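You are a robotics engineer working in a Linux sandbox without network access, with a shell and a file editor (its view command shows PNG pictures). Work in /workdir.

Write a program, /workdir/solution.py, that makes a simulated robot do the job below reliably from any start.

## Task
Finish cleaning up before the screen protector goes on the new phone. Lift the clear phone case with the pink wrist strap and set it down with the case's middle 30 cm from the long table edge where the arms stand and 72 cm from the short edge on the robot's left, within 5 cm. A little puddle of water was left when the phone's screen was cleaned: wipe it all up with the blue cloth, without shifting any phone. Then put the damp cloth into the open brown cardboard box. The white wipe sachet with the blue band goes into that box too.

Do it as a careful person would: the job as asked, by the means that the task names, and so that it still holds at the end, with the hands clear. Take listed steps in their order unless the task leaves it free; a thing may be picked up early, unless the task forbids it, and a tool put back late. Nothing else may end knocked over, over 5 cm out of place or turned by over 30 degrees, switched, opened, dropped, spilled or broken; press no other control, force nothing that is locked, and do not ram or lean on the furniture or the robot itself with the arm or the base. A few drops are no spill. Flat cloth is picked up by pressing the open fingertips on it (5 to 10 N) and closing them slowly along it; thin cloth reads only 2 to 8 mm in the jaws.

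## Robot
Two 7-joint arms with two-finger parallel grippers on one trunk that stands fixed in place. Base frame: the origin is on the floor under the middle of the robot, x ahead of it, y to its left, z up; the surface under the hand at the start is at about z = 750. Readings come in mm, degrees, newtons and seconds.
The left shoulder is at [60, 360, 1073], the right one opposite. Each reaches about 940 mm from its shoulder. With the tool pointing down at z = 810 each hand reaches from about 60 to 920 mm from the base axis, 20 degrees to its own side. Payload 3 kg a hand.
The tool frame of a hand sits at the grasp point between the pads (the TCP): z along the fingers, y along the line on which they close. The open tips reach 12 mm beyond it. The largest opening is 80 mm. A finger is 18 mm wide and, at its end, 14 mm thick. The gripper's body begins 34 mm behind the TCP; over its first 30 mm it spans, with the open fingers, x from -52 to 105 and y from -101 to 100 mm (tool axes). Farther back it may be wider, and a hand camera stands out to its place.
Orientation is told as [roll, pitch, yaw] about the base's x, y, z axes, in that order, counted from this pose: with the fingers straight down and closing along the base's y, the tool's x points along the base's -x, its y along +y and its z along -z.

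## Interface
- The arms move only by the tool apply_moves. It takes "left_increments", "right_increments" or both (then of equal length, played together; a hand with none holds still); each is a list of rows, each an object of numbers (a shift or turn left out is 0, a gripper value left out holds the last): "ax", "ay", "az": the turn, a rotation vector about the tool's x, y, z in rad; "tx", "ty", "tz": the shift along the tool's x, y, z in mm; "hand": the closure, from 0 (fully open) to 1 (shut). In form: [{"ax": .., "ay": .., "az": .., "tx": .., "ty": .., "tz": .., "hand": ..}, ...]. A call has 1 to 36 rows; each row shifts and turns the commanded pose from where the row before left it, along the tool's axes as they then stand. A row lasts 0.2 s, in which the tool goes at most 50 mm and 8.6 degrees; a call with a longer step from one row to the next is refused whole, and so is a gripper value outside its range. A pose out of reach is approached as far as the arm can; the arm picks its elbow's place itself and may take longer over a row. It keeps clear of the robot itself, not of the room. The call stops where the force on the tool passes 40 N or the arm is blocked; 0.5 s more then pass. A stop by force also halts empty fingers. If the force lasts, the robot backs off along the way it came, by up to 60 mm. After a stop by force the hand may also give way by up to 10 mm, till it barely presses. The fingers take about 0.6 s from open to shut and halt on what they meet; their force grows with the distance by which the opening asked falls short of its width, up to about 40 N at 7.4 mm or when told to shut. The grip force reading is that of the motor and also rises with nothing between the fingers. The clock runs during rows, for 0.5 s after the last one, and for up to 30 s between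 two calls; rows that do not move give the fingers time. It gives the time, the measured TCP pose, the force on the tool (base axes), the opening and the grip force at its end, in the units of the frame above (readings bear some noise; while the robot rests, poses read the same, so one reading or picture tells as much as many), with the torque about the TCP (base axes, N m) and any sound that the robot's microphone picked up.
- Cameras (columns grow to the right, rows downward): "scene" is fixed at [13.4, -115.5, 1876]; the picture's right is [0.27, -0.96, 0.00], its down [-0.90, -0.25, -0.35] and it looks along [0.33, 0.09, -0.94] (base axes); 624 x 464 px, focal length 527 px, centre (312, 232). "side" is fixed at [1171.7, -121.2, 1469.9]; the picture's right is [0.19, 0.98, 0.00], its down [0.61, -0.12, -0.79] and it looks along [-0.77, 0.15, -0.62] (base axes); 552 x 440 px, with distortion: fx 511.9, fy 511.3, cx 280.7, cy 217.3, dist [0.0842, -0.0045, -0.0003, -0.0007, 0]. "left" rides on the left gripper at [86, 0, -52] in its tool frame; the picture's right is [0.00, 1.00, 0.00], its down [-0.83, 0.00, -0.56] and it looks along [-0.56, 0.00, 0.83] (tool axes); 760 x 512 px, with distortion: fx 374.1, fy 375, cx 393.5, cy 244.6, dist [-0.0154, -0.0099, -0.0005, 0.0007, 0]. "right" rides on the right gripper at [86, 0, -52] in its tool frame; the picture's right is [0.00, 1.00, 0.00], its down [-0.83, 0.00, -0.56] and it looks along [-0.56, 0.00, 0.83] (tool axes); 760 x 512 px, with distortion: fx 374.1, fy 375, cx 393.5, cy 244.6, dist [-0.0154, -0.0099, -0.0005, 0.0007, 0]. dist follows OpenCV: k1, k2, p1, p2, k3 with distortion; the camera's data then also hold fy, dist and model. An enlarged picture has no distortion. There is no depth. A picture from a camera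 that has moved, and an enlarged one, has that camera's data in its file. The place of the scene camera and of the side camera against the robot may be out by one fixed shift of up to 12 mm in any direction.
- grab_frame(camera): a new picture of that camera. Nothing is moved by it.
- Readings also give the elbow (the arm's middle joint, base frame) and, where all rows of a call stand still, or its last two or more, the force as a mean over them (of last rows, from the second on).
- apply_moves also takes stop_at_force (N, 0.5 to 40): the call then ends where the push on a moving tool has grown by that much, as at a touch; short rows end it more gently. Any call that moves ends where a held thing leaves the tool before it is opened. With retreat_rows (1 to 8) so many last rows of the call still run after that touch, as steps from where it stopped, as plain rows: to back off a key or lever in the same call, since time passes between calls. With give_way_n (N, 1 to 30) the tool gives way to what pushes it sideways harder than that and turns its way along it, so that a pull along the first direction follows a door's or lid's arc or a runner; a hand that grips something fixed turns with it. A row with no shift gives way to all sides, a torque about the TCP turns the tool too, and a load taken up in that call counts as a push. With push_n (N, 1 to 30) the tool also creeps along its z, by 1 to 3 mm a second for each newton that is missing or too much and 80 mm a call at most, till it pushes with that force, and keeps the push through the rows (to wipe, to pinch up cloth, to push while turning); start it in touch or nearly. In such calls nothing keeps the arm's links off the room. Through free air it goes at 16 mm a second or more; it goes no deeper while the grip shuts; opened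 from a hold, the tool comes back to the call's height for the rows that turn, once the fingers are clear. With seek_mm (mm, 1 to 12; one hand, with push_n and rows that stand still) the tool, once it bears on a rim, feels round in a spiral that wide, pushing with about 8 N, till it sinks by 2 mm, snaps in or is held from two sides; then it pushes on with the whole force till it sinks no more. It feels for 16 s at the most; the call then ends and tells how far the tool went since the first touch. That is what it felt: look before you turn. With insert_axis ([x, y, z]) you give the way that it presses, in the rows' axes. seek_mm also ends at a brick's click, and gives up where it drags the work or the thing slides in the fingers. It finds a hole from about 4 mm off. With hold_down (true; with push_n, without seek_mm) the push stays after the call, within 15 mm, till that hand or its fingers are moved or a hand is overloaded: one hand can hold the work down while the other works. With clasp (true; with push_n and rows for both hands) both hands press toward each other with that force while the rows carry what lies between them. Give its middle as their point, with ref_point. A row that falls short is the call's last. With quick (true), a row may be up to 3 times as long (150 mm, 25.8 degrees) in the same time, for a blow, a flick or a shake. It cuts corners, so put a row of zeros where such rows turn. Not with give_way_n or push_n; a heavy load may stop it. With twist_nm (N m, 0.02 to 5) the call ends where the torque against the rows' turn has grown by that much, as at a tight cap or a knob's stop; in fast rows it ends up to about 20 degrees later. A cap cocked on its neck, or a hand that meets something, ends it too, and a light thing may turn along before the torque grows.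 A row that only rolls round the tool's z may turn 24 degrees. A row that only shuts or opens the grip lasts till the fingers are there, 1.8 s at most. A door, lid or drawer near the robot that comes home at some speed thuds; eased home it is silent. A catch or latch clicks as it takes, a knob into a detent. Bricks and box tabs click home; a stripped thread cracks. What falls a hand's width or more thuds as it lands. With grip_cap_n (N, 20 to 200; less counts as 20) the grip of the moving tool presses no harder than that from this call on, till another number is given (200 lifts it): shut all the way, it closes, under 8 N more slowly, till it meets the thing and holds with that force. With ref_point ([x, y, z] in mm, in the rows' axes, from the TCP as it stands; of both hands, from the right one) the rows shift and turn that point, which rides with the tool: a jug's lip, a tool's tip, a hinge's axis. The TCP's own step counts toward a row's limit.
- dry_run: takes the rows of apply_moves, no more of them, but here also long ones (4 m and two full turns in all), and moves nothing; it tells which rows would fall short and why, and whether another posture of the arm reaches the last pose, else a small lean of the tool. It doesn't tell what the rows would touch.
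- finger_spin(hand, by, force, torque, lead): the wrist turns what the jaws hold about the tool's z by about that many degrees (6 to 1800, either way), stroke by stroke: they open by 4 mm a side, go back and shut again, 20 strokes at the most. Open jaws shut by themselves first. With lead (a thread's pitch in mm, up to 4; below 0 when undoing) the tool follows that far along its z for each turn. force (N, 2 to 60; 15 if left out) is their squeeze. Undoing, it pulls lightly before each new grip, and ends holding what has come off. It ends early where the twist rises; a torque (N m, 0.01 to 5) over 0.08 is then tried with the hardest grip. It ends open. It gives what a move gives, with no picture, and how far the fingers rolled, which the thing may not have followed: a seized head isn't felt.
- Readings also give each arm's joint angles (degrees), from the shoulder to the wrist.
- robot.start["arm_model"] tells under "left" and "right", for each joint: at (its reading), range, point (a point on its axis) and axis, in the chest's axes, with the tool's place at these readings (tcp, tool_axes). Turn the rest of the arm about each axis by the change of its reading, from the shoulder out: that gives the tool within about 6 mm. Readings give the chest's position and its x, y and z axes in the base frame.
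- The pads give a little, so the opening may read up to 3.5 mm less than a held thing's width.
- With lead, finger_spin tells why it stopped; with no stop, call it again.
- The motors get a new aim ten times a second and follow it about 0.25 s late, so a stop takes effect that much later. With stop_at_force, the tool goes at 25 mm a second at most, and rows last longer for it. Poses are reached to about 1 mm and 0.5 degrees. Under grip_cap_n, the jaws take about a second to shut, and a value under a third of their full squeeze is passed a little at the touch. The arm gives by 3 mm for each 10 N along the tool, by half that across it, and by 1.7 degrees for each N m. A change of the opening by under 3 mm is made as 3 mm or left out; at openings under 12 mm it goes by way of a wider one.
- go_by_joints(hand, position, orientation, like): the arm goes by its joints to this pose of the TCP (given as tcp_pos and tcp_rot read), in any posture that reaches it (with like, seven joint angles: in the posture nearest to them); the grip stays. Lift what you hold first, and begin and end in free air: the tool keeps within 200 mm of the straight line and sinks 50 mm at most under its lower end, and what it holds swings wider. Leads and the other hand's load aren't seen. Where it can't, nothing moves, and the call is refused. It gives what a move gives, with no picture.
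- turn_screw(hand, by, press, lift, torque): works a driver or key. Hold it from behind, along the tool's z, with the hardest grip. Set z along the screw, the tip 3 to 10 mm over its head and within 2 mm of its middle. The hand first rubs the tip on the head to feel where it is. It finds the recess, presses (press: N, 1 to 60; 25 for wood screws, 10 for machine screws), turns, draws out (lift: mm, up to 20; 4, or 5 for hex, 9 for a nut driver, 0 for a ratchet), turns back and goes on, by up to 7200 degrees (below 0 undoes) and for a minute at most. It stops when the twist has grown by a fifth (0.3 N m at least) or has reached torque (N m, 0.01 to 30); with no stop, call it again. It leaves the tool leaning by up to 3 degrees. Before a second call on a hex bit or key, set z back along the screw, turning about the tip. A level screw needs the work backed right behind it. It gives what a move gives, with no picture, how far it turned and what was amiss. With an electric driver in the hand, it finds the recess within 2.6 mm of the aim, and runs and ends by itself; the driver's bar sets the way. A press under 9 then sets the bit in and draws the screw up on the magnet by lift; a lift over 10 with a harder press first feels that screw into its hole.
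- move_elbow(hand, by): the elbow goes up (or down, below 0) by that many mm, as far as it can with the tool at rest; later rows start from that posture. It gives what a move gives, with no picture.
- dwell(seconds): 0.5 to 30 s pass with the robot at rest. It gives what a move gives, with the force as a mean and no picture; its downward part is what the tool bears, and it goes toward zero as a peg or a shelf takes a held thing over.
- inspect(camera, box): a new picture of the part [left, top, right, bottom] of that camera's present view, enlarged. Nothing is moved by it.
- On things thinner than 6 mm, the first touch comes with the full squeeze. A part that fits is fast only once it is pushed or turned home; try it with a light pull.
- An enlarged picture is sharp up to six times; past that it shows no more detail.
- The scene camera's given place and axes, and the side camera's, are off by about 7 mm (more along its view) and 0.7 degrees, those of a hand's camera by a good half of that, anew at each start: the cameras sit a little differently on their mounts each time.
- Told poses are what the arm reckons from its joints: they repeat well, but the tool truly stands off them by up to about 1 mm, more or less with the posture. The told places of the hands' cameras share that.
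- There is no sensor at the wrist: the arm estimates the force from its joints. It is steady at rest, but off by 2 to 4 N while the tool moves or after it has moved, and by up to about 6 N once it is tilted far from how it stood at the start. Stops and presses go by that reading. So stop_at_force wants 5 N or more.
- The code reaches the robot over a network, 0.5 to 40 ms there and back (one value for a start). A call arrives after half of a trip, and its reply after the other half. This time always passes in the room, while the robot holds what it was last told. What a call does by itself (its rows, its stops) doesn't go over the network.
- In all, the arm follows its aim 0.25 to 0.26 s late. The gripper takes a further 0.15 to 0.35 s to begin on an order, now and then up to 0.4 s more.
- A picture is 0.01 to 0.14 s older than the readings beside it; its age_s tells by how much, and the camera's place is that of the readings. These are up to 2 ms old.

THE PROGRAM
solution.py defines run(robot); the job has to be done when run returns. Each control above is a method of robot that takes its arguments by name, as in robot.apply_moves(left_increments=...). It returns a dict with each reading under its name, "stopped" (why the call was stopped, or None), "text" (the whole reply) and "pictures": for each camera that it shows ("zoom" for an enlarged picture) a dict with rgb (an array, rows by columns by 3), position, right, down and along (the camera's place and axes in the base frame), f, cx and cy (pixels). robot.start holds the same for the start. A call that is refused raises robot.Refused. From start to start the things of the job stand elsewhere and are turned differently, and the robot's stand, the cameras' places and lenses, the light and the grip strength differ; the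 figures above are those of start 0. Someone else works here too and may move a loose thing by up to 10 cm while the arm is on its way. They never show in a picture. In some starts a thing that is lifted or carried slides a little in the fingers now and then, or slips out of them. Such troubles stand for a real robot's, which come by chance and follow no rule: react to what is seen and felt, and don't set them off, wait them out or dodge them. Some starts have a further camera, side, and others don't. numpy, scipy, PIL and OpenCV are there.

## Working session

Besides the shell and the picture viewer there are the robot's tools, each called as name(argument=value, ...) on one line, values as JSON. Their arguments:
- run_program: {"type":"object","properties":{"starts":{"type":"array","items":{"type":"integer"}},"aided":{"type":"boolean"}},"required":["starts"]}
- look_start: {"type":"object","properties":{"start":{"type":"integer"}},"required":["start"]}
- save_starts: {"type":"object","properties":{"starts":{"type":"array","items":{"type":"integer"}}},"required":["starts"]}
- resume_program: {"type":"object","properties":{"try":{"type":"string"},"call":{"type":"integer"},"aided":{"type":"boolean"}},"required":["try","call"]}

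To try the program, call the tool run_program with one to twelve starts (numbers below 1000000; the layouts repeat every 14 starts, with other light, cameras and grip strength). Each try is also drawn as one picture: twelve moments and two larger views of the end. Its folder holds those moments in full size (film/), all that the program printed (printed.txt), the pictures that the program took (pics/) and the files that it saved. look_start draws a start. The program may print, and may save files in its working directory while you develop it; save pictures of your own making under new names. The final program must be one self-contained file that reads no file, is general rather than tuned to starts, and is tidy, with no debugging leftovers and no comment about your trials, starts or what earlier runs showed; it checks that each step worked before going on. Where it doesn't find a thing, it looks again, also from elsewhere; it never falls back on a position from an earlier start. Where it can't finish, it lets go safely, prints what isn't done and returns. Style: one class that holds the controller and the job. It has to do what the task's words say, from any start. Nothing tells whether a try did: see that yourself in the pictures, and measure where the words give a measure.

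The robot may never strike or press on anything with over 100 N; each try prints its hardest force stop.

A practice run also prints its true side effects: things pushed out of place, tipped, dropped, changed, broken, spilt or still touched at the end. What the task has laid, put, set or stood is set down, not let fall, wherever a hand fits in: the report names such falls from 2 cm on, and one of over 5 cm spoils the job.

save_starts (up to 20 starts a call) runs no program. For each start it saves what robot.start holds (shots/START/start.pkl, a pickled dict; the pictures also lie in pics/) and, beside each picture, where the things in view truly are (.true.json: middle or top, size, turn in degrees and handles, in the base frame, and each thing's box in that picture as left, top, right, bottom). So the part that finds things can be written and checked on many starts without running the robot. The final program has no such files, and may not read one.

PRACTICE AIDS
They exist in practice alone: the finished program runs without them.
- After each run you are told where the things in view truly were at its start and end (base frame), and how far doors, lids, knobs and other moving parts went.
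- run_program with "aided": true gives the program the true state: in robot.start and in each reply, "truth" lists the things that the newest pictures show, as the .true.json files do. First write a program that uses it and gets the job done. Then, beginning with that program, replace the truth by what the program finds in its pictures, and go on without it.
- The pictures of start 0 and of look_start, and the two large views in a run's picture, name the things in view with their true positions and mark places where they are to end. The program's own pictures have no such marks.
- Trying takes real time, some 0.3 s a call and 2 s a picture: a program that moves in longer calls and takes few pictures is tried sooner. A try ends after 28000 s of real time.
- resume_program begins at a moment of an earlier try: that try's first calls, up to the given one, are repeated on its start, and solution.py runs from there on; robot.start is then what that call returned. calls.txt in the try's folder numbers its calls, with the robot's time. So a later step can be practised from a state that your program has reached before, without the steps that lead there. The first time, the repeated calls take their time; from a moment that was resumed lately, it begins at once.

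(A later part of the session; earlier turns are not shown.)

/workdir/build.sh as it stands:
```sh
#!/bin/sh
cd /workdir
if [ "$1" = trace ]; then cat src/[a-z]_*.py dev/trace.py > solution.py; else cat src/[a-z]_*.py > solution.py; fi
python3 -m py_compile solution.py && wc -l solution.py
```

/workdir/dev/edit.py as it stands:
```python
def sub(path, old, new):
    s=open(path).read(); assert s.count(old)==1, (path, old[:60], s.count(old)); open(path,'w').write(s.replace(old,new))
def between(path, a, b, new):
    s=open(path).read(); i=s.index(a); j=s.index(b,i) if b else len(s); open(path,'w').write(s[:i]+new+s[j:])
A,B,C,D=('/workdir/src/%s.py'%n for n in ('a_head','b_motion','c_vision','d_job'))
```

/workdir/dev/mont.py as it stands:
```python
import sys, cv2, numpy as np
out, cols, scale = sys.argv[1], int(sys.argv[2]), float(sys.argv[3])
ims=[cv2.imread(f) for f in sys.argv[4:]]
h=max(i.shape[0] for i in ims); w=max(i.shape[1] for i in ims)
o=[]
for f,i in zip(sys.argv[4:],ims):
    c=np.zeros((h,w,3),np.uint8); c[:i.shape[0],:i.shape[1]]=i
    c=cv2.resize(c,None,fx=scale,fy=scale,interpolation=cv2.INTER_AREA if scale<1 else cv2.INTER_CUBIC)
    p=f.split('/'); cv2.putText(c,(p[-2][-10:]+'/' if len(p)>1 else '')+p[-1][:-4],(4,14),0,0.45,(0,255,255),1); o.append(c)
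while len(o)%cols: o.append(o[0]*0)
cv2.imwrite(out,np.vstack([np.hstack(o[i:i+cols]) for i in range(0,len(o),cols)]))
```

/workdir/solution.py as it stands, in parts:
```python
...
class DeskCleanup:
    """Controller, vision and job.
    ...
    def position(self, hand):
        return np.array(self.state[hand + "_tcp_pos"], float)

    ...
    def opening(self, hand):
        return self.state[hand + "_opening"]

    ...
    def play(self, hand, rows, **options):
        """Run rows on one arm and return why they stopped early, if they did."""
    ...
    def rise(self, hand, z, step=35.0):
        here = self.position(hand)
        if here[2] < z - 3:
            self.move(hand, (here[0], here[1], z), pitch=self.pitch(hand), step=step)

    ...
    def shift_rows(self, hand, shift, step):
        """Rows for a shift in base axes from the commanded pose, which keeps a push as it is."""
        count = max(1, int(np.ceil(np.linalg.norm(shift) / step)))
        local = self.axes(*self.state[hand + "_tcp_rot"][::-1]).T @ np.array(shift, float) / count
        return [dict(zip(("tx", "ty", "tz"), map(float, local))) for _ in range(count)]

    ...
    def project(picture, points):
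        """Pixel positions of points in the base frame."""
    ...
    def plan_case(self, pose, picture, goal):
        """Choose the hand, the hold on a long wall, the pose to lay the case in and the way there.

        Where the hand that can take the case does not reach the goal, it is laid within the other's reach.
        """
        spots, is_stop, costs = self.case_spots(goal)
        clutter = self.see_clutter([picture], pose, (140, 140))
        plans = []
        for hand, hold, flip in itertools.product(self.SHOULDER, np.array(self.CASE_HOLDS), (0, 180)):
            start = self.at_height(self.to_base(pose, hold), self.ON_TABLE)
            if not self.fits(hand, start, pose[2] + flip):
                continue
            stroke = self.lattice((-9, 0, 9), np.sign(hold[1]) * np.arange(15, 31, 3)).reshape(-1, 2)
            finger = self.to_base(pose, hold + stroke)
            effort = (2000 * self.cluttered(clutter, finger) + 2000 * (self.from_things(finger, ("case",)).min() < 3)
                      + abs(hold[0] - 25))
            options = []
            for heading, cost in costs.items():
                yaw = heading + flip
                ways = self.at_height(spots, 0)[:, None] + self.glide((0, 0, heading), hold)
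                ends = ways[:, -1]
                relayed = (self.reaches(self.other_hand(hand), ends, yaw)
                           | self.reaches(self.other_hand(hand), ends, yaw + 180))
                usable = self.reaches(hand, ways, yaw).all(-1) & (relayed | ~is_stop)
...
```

View /workdir/view/m1.png

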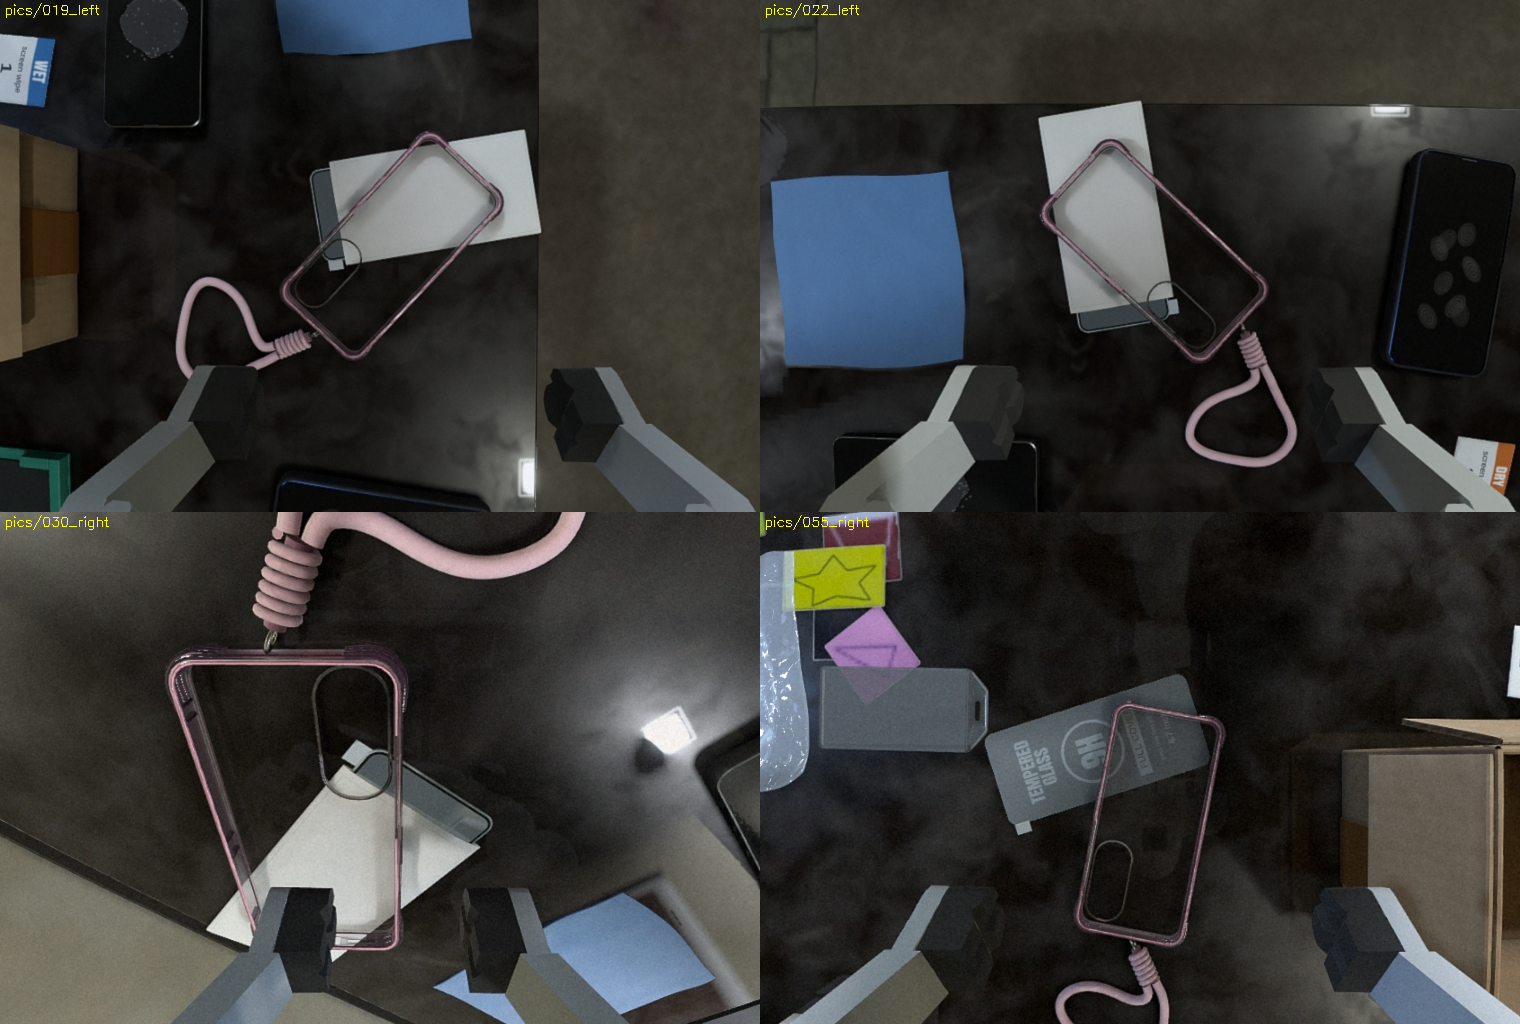

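```bash
cd /workdir && cp solution.py dev/solution_046.py && cat src/[a-z]_*.py > solution.py && cat >> solution.py <<'E'

def run(robot):
    c = DeskCleanup(robot)
    print(c.position('right'), c.state['right_tcp_rot'], c.opening('right'))
    def shot(tag):
        for cam in ('right', 'side', 'scene', 'left'):
            p = robot.grab_frame(camera=cam)['pictures'][cam]
            px = c.project(p, c.position('right') + (0, 0, -12))
            r = {'right': 130, 'side': 45, 'scene': 50, 'left': 60}[cam]
            h, w = p['rgb'].shape[:2]
            box = [int(np.clip(v, 0, m)) for v, m in zip((px[0] - r, px[1] - r, px[0] + r, px[1] + r), (w, h, w, h))]
            try:
                z = robot.inspect(camera=cam, box=box)['pictures']['zoom']['rgb']
                cv2.imwrite('%s_%s.png' % (tag, cam), cv2.resize(z[..., ::-1], (500, 500)))
            except Exception as e: print(cam, e)
    shot('a')
    c.play('right', c.shift_rows('right', (0, 0, 2), 2))
    c.play('right', [{"hand": closure} for closure in (0.7, 0.8, 0.9, 1.0)] + [{}], grip_cap_n=200)
    print(c.position('right'), c.opening('right'))
    shot('b')
    c.rise('right', c.position('right')[2] + 30, 10.0)
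    print(c.position('right'), c.opening('right'))
    shot('c')
    c.rise('right', c.CASE_CARRY, 25.0)
    shot('d')
E
for d in runs/04[025]_start*; do awk '/plan_case/{h=$3 $4 $5; getline; while($0 !~ /touch_down/){ if((getline)<=0) break}; print h, $4}' $d/trace.txt | head -1; done | sed 's/\],.*\[[^ ]* / /' | sort | column -c 200
```

```text
bash: column: command not found
```

resume_program(try="046_start513", call=25)

```text
start 513: the program ran to its end; ended at 70 s after 36 calls; force stops 0; side effects: protector was pushed out of place; protector backing was pushed out of place; protector backing is still touched; clear case is still touched; picture: runs/047_start513/film.png
truly, at the start (base frame, mm): clear phone case middle [572.0, 234.0, 758.0], turned -133.0 degrees; clear middle patch top [500.0, -370.0, 750.0], turned -90.0 degrees; wet wipe sachet middle [431.0, -66.0, 751.0], turned -8.0 degrees; open cardboard box middle [573.0, -120.0, 815.0], turned -90.0 degrees; microfibre cloth middle [344.0, 218.0, 751.0], its own corners [[262.0, 289.0, 751.0], [274.0, 141.0, 751.0], [421.0, 149.0, 751.0], [409.0, 296.0, 751.0]], 100% lying open; paper sleeve middle [534.0, 269.0, 752.0]; screen protector middle [536.0, 254.0, 751.0], turned -170.0 degrees; strap collar middle [647.0, 158.0, 756.0], turned to -0.8 degrees (shut -95.0, open 95.0); backing film middle [540.0, 255.0, 751.0], turned -170.0 degrees; wrist strap middle [643.0, 103.0, 754.0]; blue phone middle [800.0, 225.0, 755.0], turned -9.0 degrees; silicone phone case middle [800.0, 225.0, 755.0], turned -9.0 degrees; felt squeegee middle [760.0, -285.0, 753.0], turned -78.0 degrees
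truly, at the end (base frame, mm): clear phone case middle [573.0, 234.0, 921.0], turned -133.0 degrees; clear middle patch top [500.0, -370.0, 750.0], turned -90.0 degrees; wet wipe sachet middle [431.0, -66.0, 751.0], turned -8.0 degrees; open cardboard box middle [573.0, -120.0, 815.0], turned -90.0 degrees; microfibre cloth middle [344.0, 218.0, 751.0], its own corners [[262.0, 289.0, 751.0], [274.0, 141.0, 751.0], [421.0, 149.0, 751.0], [409.0, 296.0, 751.0]], 100% lying open; strap ring middle [640.0, 175.0, 918.0], turned to 9.8 degrees (shut -55.0, open 105.0); strap collar middle [642.0, 171.0, 904.0], turned to 85.8 degrees (shut -95.0, open 95.0); backing film middle [575.0, 262.0, 916.0], turned 150.0 degrees; wrist strap middle [629.0, 164.0, 845.0]; screen protector middle [569.0, 264.0, 753.0], turned 152.0 degrees; paper sleeve middle [533.0, 274.0, 753.0]; new phone middle [400.0, 50.0, 755.0], turned -90.0 degrees; silicone phone case middle [800.0, 225.0, 755.0], turned -9.0 degrees; blue phone middle [800.0, 225.0, 755.0], turned -9.0 degrees; dry wipe sachet middle [835.0, 55.0, 751.0], turned -100.0 degrees; fitting tray middle [785.0, -120.0, 756.0], turned -2.0 degrees
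truly, parts that move: strap collar turns from -95 (shut) to 95 (open) degrees: -0.8 at the start, -9.4 to 86.8 on the way, 85.8 at the end; strap ring turns from -55 (shut) to 105 (open) degrees: -6.4 at the start, -6.6 to 9.8 on the way, 9.8 at the end; new phone volume up key slides from 0 (shut) to 1 (open) mm: -0 at the start, -0 to -0 on the way, -0 at the end; new phone volume down key slides from 0 (shut) to 1 (open) mm: -0 at the start, -0 to -0 on the way, -0 at the end
[578.5 176.8 764.7] [-0.2, 0.0, 136.9] 31.9
[577.7 175.8 766.1] 1.1
[577.7 176.2 795.8] 1.1
```

```bash
cd /workdir && python3 dev/mont.py view/m1.png 4 0.8 runs/047_start513/{a,b,c,d}_{right,side,scene,left}.png; python3 - <<'E'
import glob,re,collections
r=collections.defaultdict(list)
for f in sorted(glob.glob('/workdir/runs/04[025]_start*/trace.txt')):
    t=open(f).read()
    m=re.search(r'plan_case \((\w+),(\[.*?\]),(\d+),(\[.*?\])\).*?touch_down -> ([\d.]+)',t,re.S)
    r[m[1],m[2]].append((int(f.split('start')[1].split('/')[0])%14,float(m[5])))
for k in r: print(k,sorted(r[k]))
E
```

```text
('right', '[45.0, -39.5]') [(1, 761.9), (1, 762.8), (1, 763.1), (2, 762.4), (2, 762.8), (2, 762.9), (2, 763.8), (8, 762.8), (8, 763.1), (8, 763.1), (9, 763.0), (9, 763.2), (9, 763.3)]
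('left', '[45.0, -39.5]') [(3, 762.4), (3, 762.5), (3, 762.8), (7, 762.7), (10, 762.5), (10, 762.7), (10, 764.4), (11, 762.5), (11, 762.5), (12, 762.4), (13, 762.5), (13, 764.4)]
('left', '[0.0, 39.5]') [(6, 764.2), (6, 764.7), (12, 763.9), (12, 764.5)]
('left', '[45.0, 39.5]') [(0, 764.4), (0, 765.1), (4, 764.2)]
('left', '[25.0, 39.5]') [(5, 764.2), (5, 764.7), (10, 763.4), (11, 765.5)]
```

View /workdir/view/m1.png

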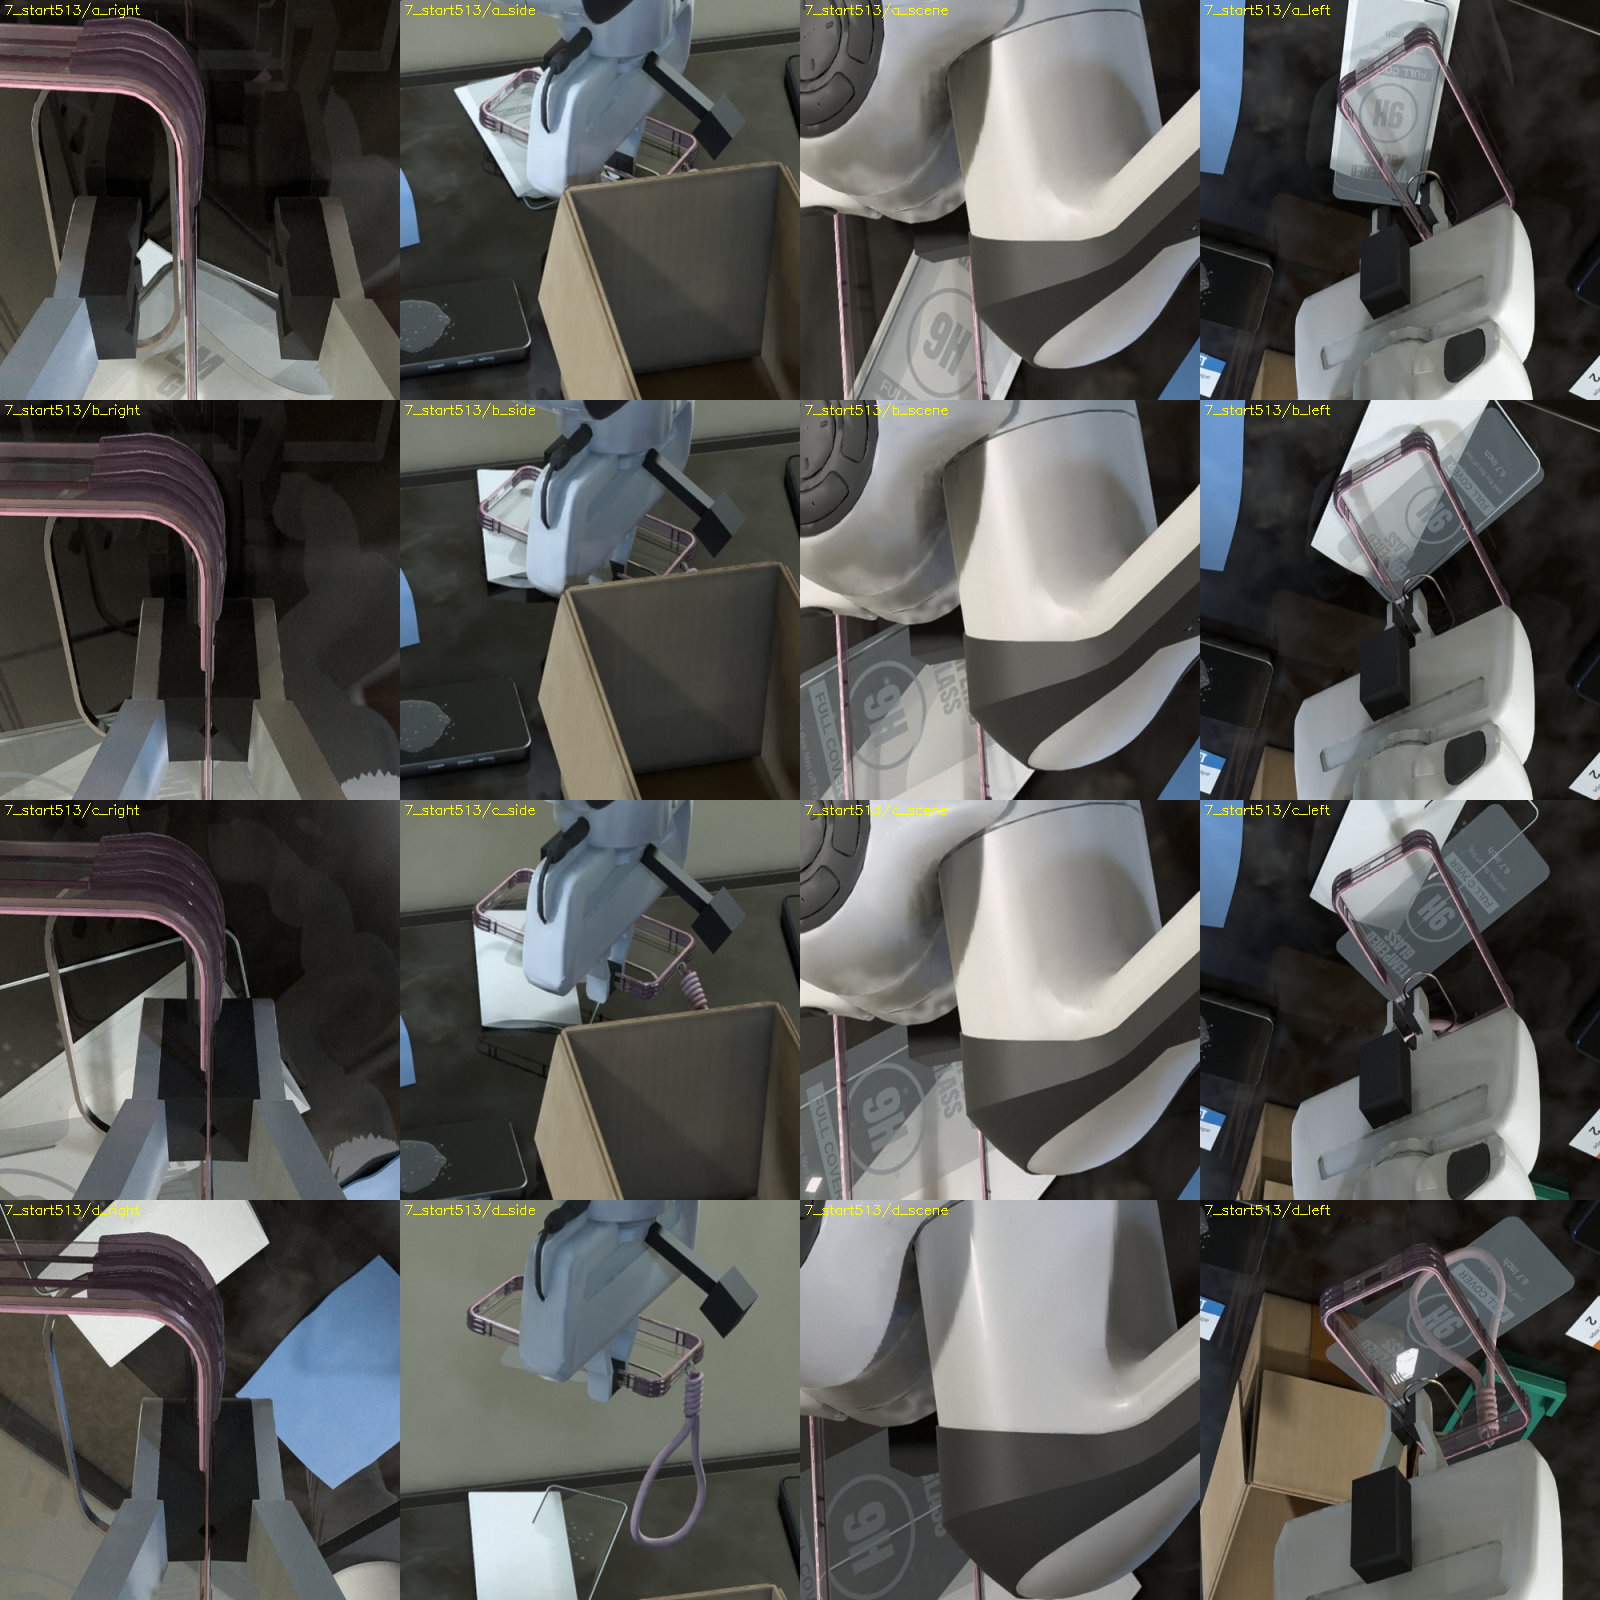

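```bash
cd /workdir && ls runs/046_start513/pics/*.png | tail -32 | xargs -n1 basename | tr '\n' ' '; python3 dev/mont.py view/m1.png 4 0.5 $(ls runs/046_start513/pics/*.png | tail -32 | head -20); cat dev/t35.py
```

```text
479_right.png 482_right.png 484_right.png 486_right.png 489_right.png 499_right.png 501_right.png 504_left.png 506_left.png 512_right.png 525_left.png 532_right.png 539_right.png 546_right.png 551_right.png 553_right.png 555_right.png 557_right.png 563_left.png 572_right.png 575_left.png 578_right.png 580_right.png 582_right.png 584_right.png 586_right.png 591_right.png 599_right.png 605_left.png 613_right.png 622_right.png 624_right.png import sys,re; sys.path.insert(0,'dev')
from off import *
from multiprocessing import Pool
clut={'mask':np.zeros((2,2),bool),'origin':np.zeros(2)}
def plan(c,s):
    out=[]
    for _ in range(3):
        c.places['sachet']=s
        p=sorted(c.sachet_pinches(s,clut),key=lambda p:p[0])
        if p: return out+['p%s'%p[0][1][0]],p[0][1]
        p=sorted(c.sachet_drags(s,clut),key=lambda p:p[0])
        if not p: return out+['NONE'],None
        sh=p[0][2][1][0]-p[0][2][0][0]; out.append('d%s'%(p[0][1][0])); s=s+sh
    return out+['NONE'],None
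def one(k):
    cv2.setNumThreads(1); rng=np.random.default_rng(k); c=make()
    t=np.array([rng.choice([200,250]),rng.choice([350,400,450])]); c.table=np.array([*t,0.])
    c.clutter=clut; c.see_clutter=lambda *a: clut; c.can_follow=lambda *a: True
    phone=np.array([t[0]+200,t[1]-300,0.]); goal=t+(300,-720)
    while True:
        c.box=np.array([*(t+(373,-470)+rng.uniform((-125,-60),(50,60))),rng.choice([0,90])+rng.uniform(-15,15)])
        outline=c.to_base(phone,c.lattice(np.linspace(-81,81,9),(-37,37)).reshape(-1,2))
        if c.from_box(c.at_height(outline,750)).min()>15 and c.from_box(c.at_height(goal,750))>55: break
    c.places={'phone':phone,'case':np.array([t[0]+372,t[1]-116,-43.]),'cloth':np.array([t[0]+144,t[1]-132,3.])}
    while True:
        s=np.array([*(t+(120,-520)+rng.uniform((-95,-220),(140,220))),rng.uniform(0,360)])
        if c.outside(c.box,c.BOX_RIM,s[:2])>45 and c.from_things(s[:2])>40 and c.gap(s,goal)>110: break
    c.places['sachet']=s
    txt='%d T%s B%s S%s:'%(k,t.tolist(),np.round(c.box-(*t,0)).astype(int).tolist(),np.round(s-(*t,0)).astype(int).tolist()); bad=False
    try:
        for n in range(3):
            hand,hold,flip,target,way=c.plan_case(c.places['case'],None,goal); c.places['case']=target
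            txt+=' case-%s %d'%(hand[0],c.gap(target,goal))
            room=min(c.outside(c.box,c.BOX_RIM,c.to_base((*(np.array(p[:2])-c.spin(y-flip)@hold),y-flip),c.corners(c.CASE))).min() for p,y,_ in way)
            ok=all(c.reaches(hand,p,y) for p,y,_ in way)
            if room<10 or not ok: bad=True; txt+='(room %d reach %s)'%(room,ok)
            if c.gap(target,goal)<30: break
        else: bad=True
    except LookupError as e: txt+=' CASE '+str(e); bad=True
    g=c.lattice(np.arange(-50,51,2.),np.arange(-26,27,2.)).reshape(-1,2); g=g[((g/(50,26))**2).sum(1)<1]
    try:
        c.water={'grid':g}; _,yaw,pitch,way=min((c.plan_sweep(h,slice(None),12.0) for h in c.SHOULDER),key=lambda p:p[0]); way=way+c.axes(yaw,pitch)@(9*(pitch<0),0,12); txt+=' pitch %d'%pitch; P=c.to_base(phone,g)
        pts=np.vstack([np.linspace(a,b,20) for a,b in zip(way[:-1],way[1:])])[:,:2]
        miss=np.linalg.norm(P[:,None]-pts,axis=-1).min(1).max(); txt+=' miss %d'%miss; bad|=miss>16
    except LookupError as e: txt+=' SWEEP '+str(e); bad=True
    del c.places['cloth']
    r,h=plan(c,s); txt+=' '+'-'.join(r); bad|=h is None
    for hand,name in (('right','cloth'),(h or 'left','sachet')):
        over=c.at_height(c.box[:2],c.CARRY[name])
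        if not any(c.reaches(hand,over,y) for y in c.box[2]+np.arange(0,360,180 if name=='cloth' else 30)): txt+=' NOBOX'+name; bad=True
    return bad,txt.replace(', ',',')
with Pool(2) as P:
    n=0
    for bad,s in P.imap(one,eval(sys.argv[1])):
        n+=1
        if bad or len(sys.argv)>2: print('BAD' if bad else 'ok',s,flush=True)
print(n)
```

View /workdir/view/m1.png

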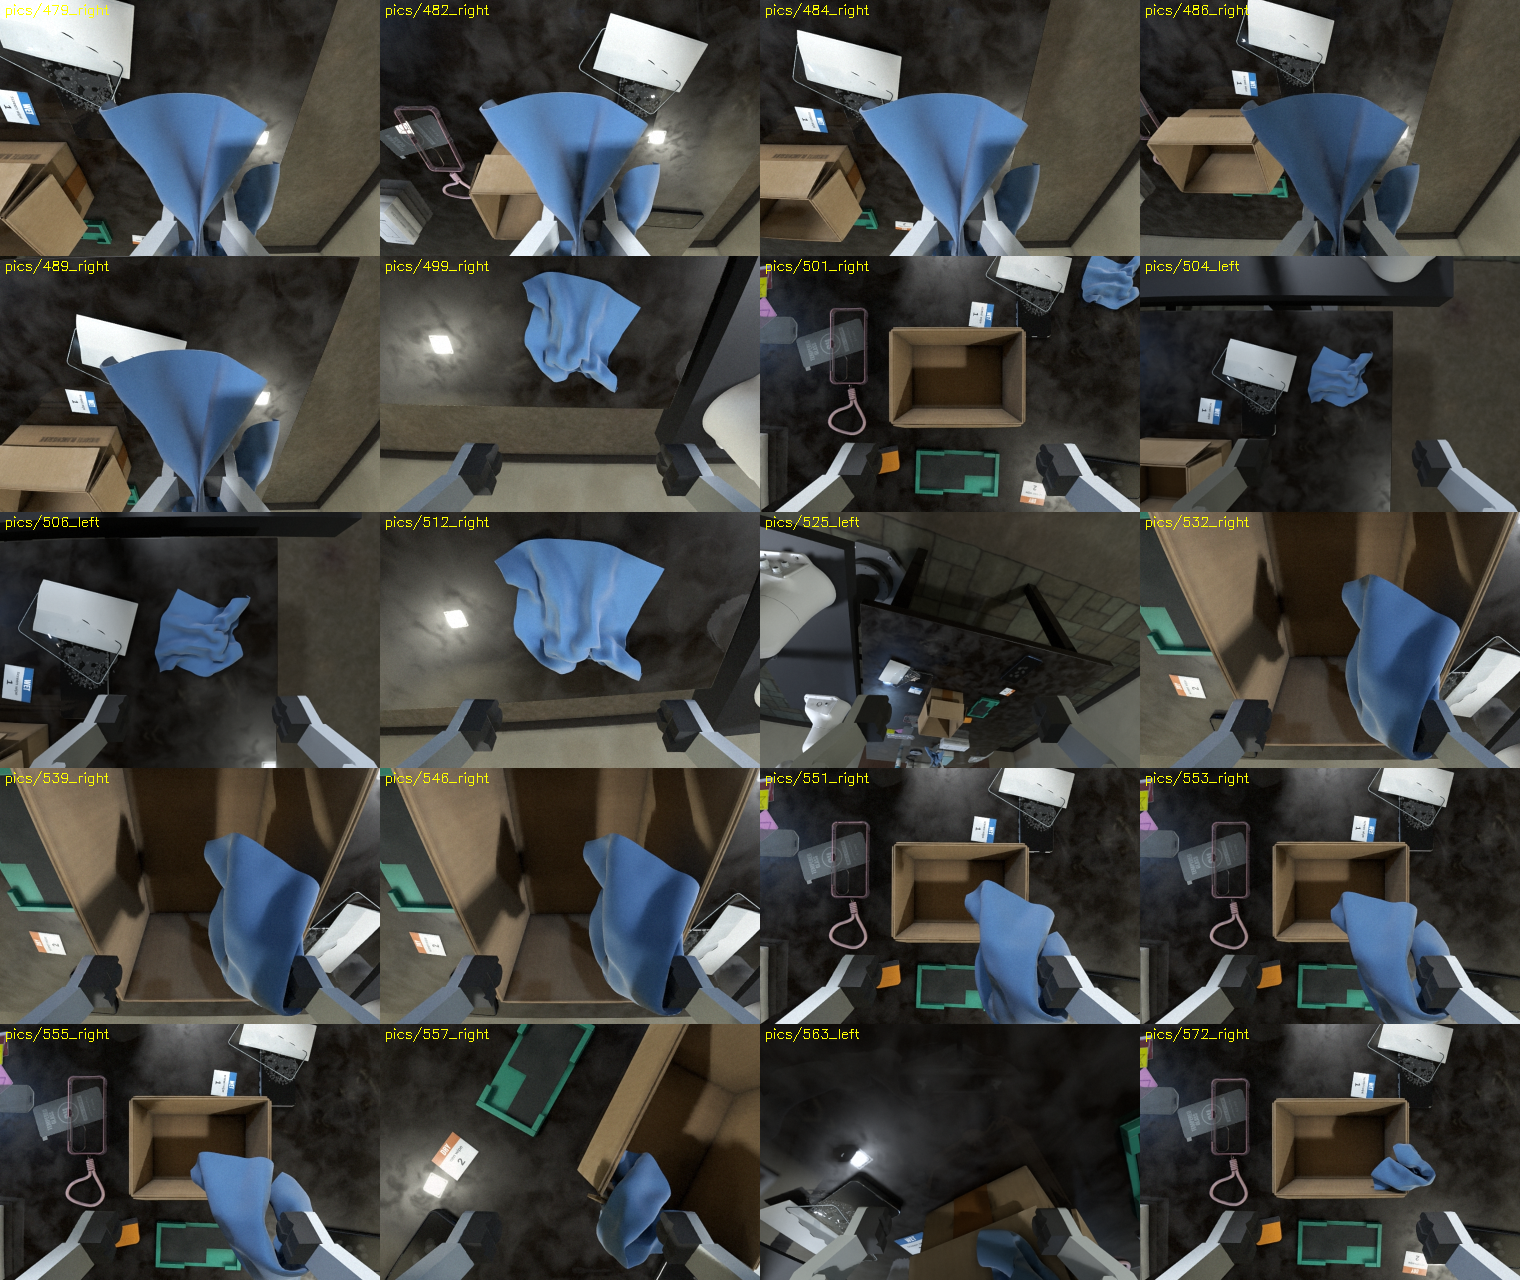

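```bash
cd /workdir && grep -c "cloth_clings -> True" runs/*/trace.txt | grep -v ":0"; grep -l "cloth_clings" runs/*/trace.txt | wc -l; grep -n "dwell\|grab" runs/046_start513/calls.txt | sed -n '/^4[4-9][0-9]/p' | tr '\n' ';'; cp dev/solution_046.py solution.py
python3 - <<'E'
exec(open('dev/edit.py').read())
sub(D,'''        Where the hand that can take the case does not reach the goal, it is laid within the other's reach.
        """''','''        Where the hand that can take the case does not reach the goal, it is laid within the other's reach.
        A finger in the camera hole would catch what lies beneath, so that wall is the last resort until
        the case has been laid on a clear spot.
        """''')
sub(D,'''                      + abs(hold[0] - 25))''','''                      + 1800 * (hold[1] < 0 and not self.case_laid) + abs(hold[0] - 25))''')
E
sed -i 's/c.places\[.case.\]=target$/c.places["case"]=target; c.case_laid=True/; s/txt+=. case-%s %d.%(hand\[0\],c.gap(target,goal))/txt+=" case-%s%s %d"%(hand[0],"H" if hold[1]<0 else "",c.gap(target,goal)); bad|=(n==0 and hold[1]<0)/' dev/t35.py; grep -n "case_laid\|case-" dev/t35.py; timeout 560 python3 dev/t35.py "range(0,40)" all | cut -c1-130
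```

```text
83
443:443 1070.4 s dwell;446:446 1073.9 s grab_frame;448:448 1077.3 s grab_frame;451:451 1083.8 s grab_frame;453:453 1085.2 s grab_frame;459:459 1096.3 s grab_frame;471:471 1129.9 s grab_frame;475:475 1137.1 s dwell;478:478 1139.6 s grab_frame;482:482 1146.2 s dwell;485:485 1148.5 s grab_frame;489:489 1155.2 s dwell;492:492 1157.5 s grab_frame;497:497 1166.3 s grab_frame;499:499 1167.2 s grab_frame;32:            hand,hold,flip,target,way=c.plan_case(c.places['case'],None,goal); c.places["case"]=target; c.case_laid=True
33:            txt+=" case-%s%s %d"%(hand[0],"H" if hold[1]<0 else "",c.gap(target,goal)); bad|=(n==0 and hold[1]<0)
ok 0 T[250,400] B[295,-525,9] S[26,-363,12]: case-l 172 case-rH 0 pitch 0 miss 6 pr
ok 1 T[200,400] B[414,-513,84] S[154,-728,271]: case-l 0 pitch 0 miss 6 pr
ok 2 T[250,350] B[375,-507,-13] S[90,-451,202]: case-l 184 case-r 0 pitch 0 miss 6 pl
ok 3 T[250,350] B[377,-516,1] S[126,-482,266]: case-l 184 case-rH 0 pitch 0 miss 6 pl
ok 4 T[250,450] B[401,-465,-1] S[126,-393,354]: case-l 0 pitch 0 miss 6 pl
ok 5 T[250,450] B[389,-468,77] S[115,-560,16]: case-l 22 pitch 0 miss 6 pl
ok 6 T[200,400] B[308,-486,105] S[185,-686,19]: case-l 246 case-r 19 pitch 0 miss 6 dr-pl
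ok 7 T[250,400] B[405,-437,84] S[212,-534,109]: case-l 90 case-r 0 pitch 0 miss 6 dr-pr
ok 8 T[250,350] B[421,-492,101] S[117,-547,134]: case-l 166 case-r 0 pitch 0 miss 6 pr
ok 9 T[200,450] B[385,-492,84] S[199,-617,282]: case-l 9 pitch 0 miss 6 dr-pl
ok 10 T[250,450] B[411,-513,79] S[101,-616,218]: case-l 14 pitch 0 miss 6 pl
ok 11 T[200,350] B[410,-522,-11] S[248,-466,133]: case-l 60 case-r 0 pitch 0 miss 6 dr-pr
ok 12 T[250,350] B[414,-507,-5] S[79,-445,41]: case-l 192 case-r 0 pitch 0 miss 6 pr
ok 13 T[250,450] B[398,-433,77] S[247,-470,1]: case-l 0 pitch 0 miss 6 dr-pl
ok 14 T[200,450] B[311,-446,4] S[154,-405,258]: case-l 0 pitch -22 miss 9 dl-pl
ok 15 T[250,450] B[391,-489,2] S[59,-424,124]: case-l 0 pitch 0 miss 6 pl
ok 16 T[250,400] B[323,-519,94] S[30,-355,307]: case-l 90 case-r 7 pitch 0 miss 6 dl-pr
ok 17 T[250,450] B[316,-479,3] S[167,-703,359]: case-l 22 pitch 0 miss 6 pl
ok 18 T[250,400] B[374,-496,14] S[158,-456,208]: case-l 65 case-r 0 pitch 0 miss 6 dr-pr
ok 19 T[250,400] B[410,-497,84] S[194,-396,194]: case-l 15 pitch 0 miss 6 pl
ok 20 T[250,350] B[329,-515,-3] S[42,-696,355]: case-l 122 case-r 7 pitch 0 miss 6 dl-pl
ok 21 T[200,450] B[354,-445,4] S[68,-320,123]: case-l 0 pitch -22 miss 5 pr
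ok 22 T[250,400] B[283,-519,-1] S[37,-496,219]: case-l 172 case-rH 0 pitch 0 miss 6 dr-pl
ok 23 T[200,450] B[360,-515,95] S[193,-533,149]: case-l 0 pitch 0 miss 6 dr-pl
ok 24 T[200,350] B[319,-461,2] S[103,-574,63]: case-l 121 case-r 0 pitch -11 miss 11 pl
ok 25 T[250,350] B[248,-504,75] S[70,-304,283]: case-l 291 case-rH 0 pitch -22 miss 6 pr
ok 26 T[250,400] B[289,-522,9] S[155,-663,182]: case-l 163 case-rH 14 pitch 0 miss 6 dl-pl
ok 27 T[200,450] B[303,-515,103] S[68,-361,327]: case-l 21 pitch 0 miss 6 pr
ok 28 T[250,450] B[403,-438,77] S[150,-395,119]: case-l 0 pitch 0 miss 6 pl
ok 29 T[250,350] B[252,-483,-4] S[31,-635,284]: case-l 166 case-r 0 pitch 0 miss 6 dl-pl
ok 30 T[200,350] B[323,-519,98] S[119,-480,90]: case-l 432 case-rH 7 pitch 0 miss 5 dr-pl
ok 31 T[250,450] B[260,-449,5] S[34,-717,64]: case-l 7 pitch -22 miss 9 pl
ok 32 T[250,350] B[348,-485,6] S[153,-475,329]: case-l 166 case-r 0 pitch 0 miss 6 dr-pl
ok 33 T[250,400] B[283,-468,-14] S[52,-589,6]: case-l 136 case-r 0 pitch -22 miss 9 pl
ok 34 T[200,350] B[401,-501,0] S[184,-405,64]: case-l 60 case-r 0 pitch 0 miss 6 dr-pr
ok 35 T[200,400] B[390,-421,80] S[255,-583,0]: case-l 7 pitch 0 miss 5 dr-pl
ok 36 T[200,350] B[337,-466,11] S[83,-677,118]: case-l 79 case-r 0 pitch 0 miss 6 dl-pl
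ok 37 T[200,450] B[364,-522,85] S[68,-692,305]: case-l 19 pitch 0 miss 6 pl
ok 38 T[200,400] B[340,-483,-8] S[174,-655,48]: case-l 123 case-r 7 pitch 0 miss 6 dr-pl
ok 39 T[250,400] B[342,-514,2] S[180,-647,83]: case-l 130 case-r 15 pitch 0 miss 6 dr-pl
40
```

```bash
cd /workdir && ./build.sh trace && awk 'length>120' src/*.py
```

```text
1506 solution.py
```

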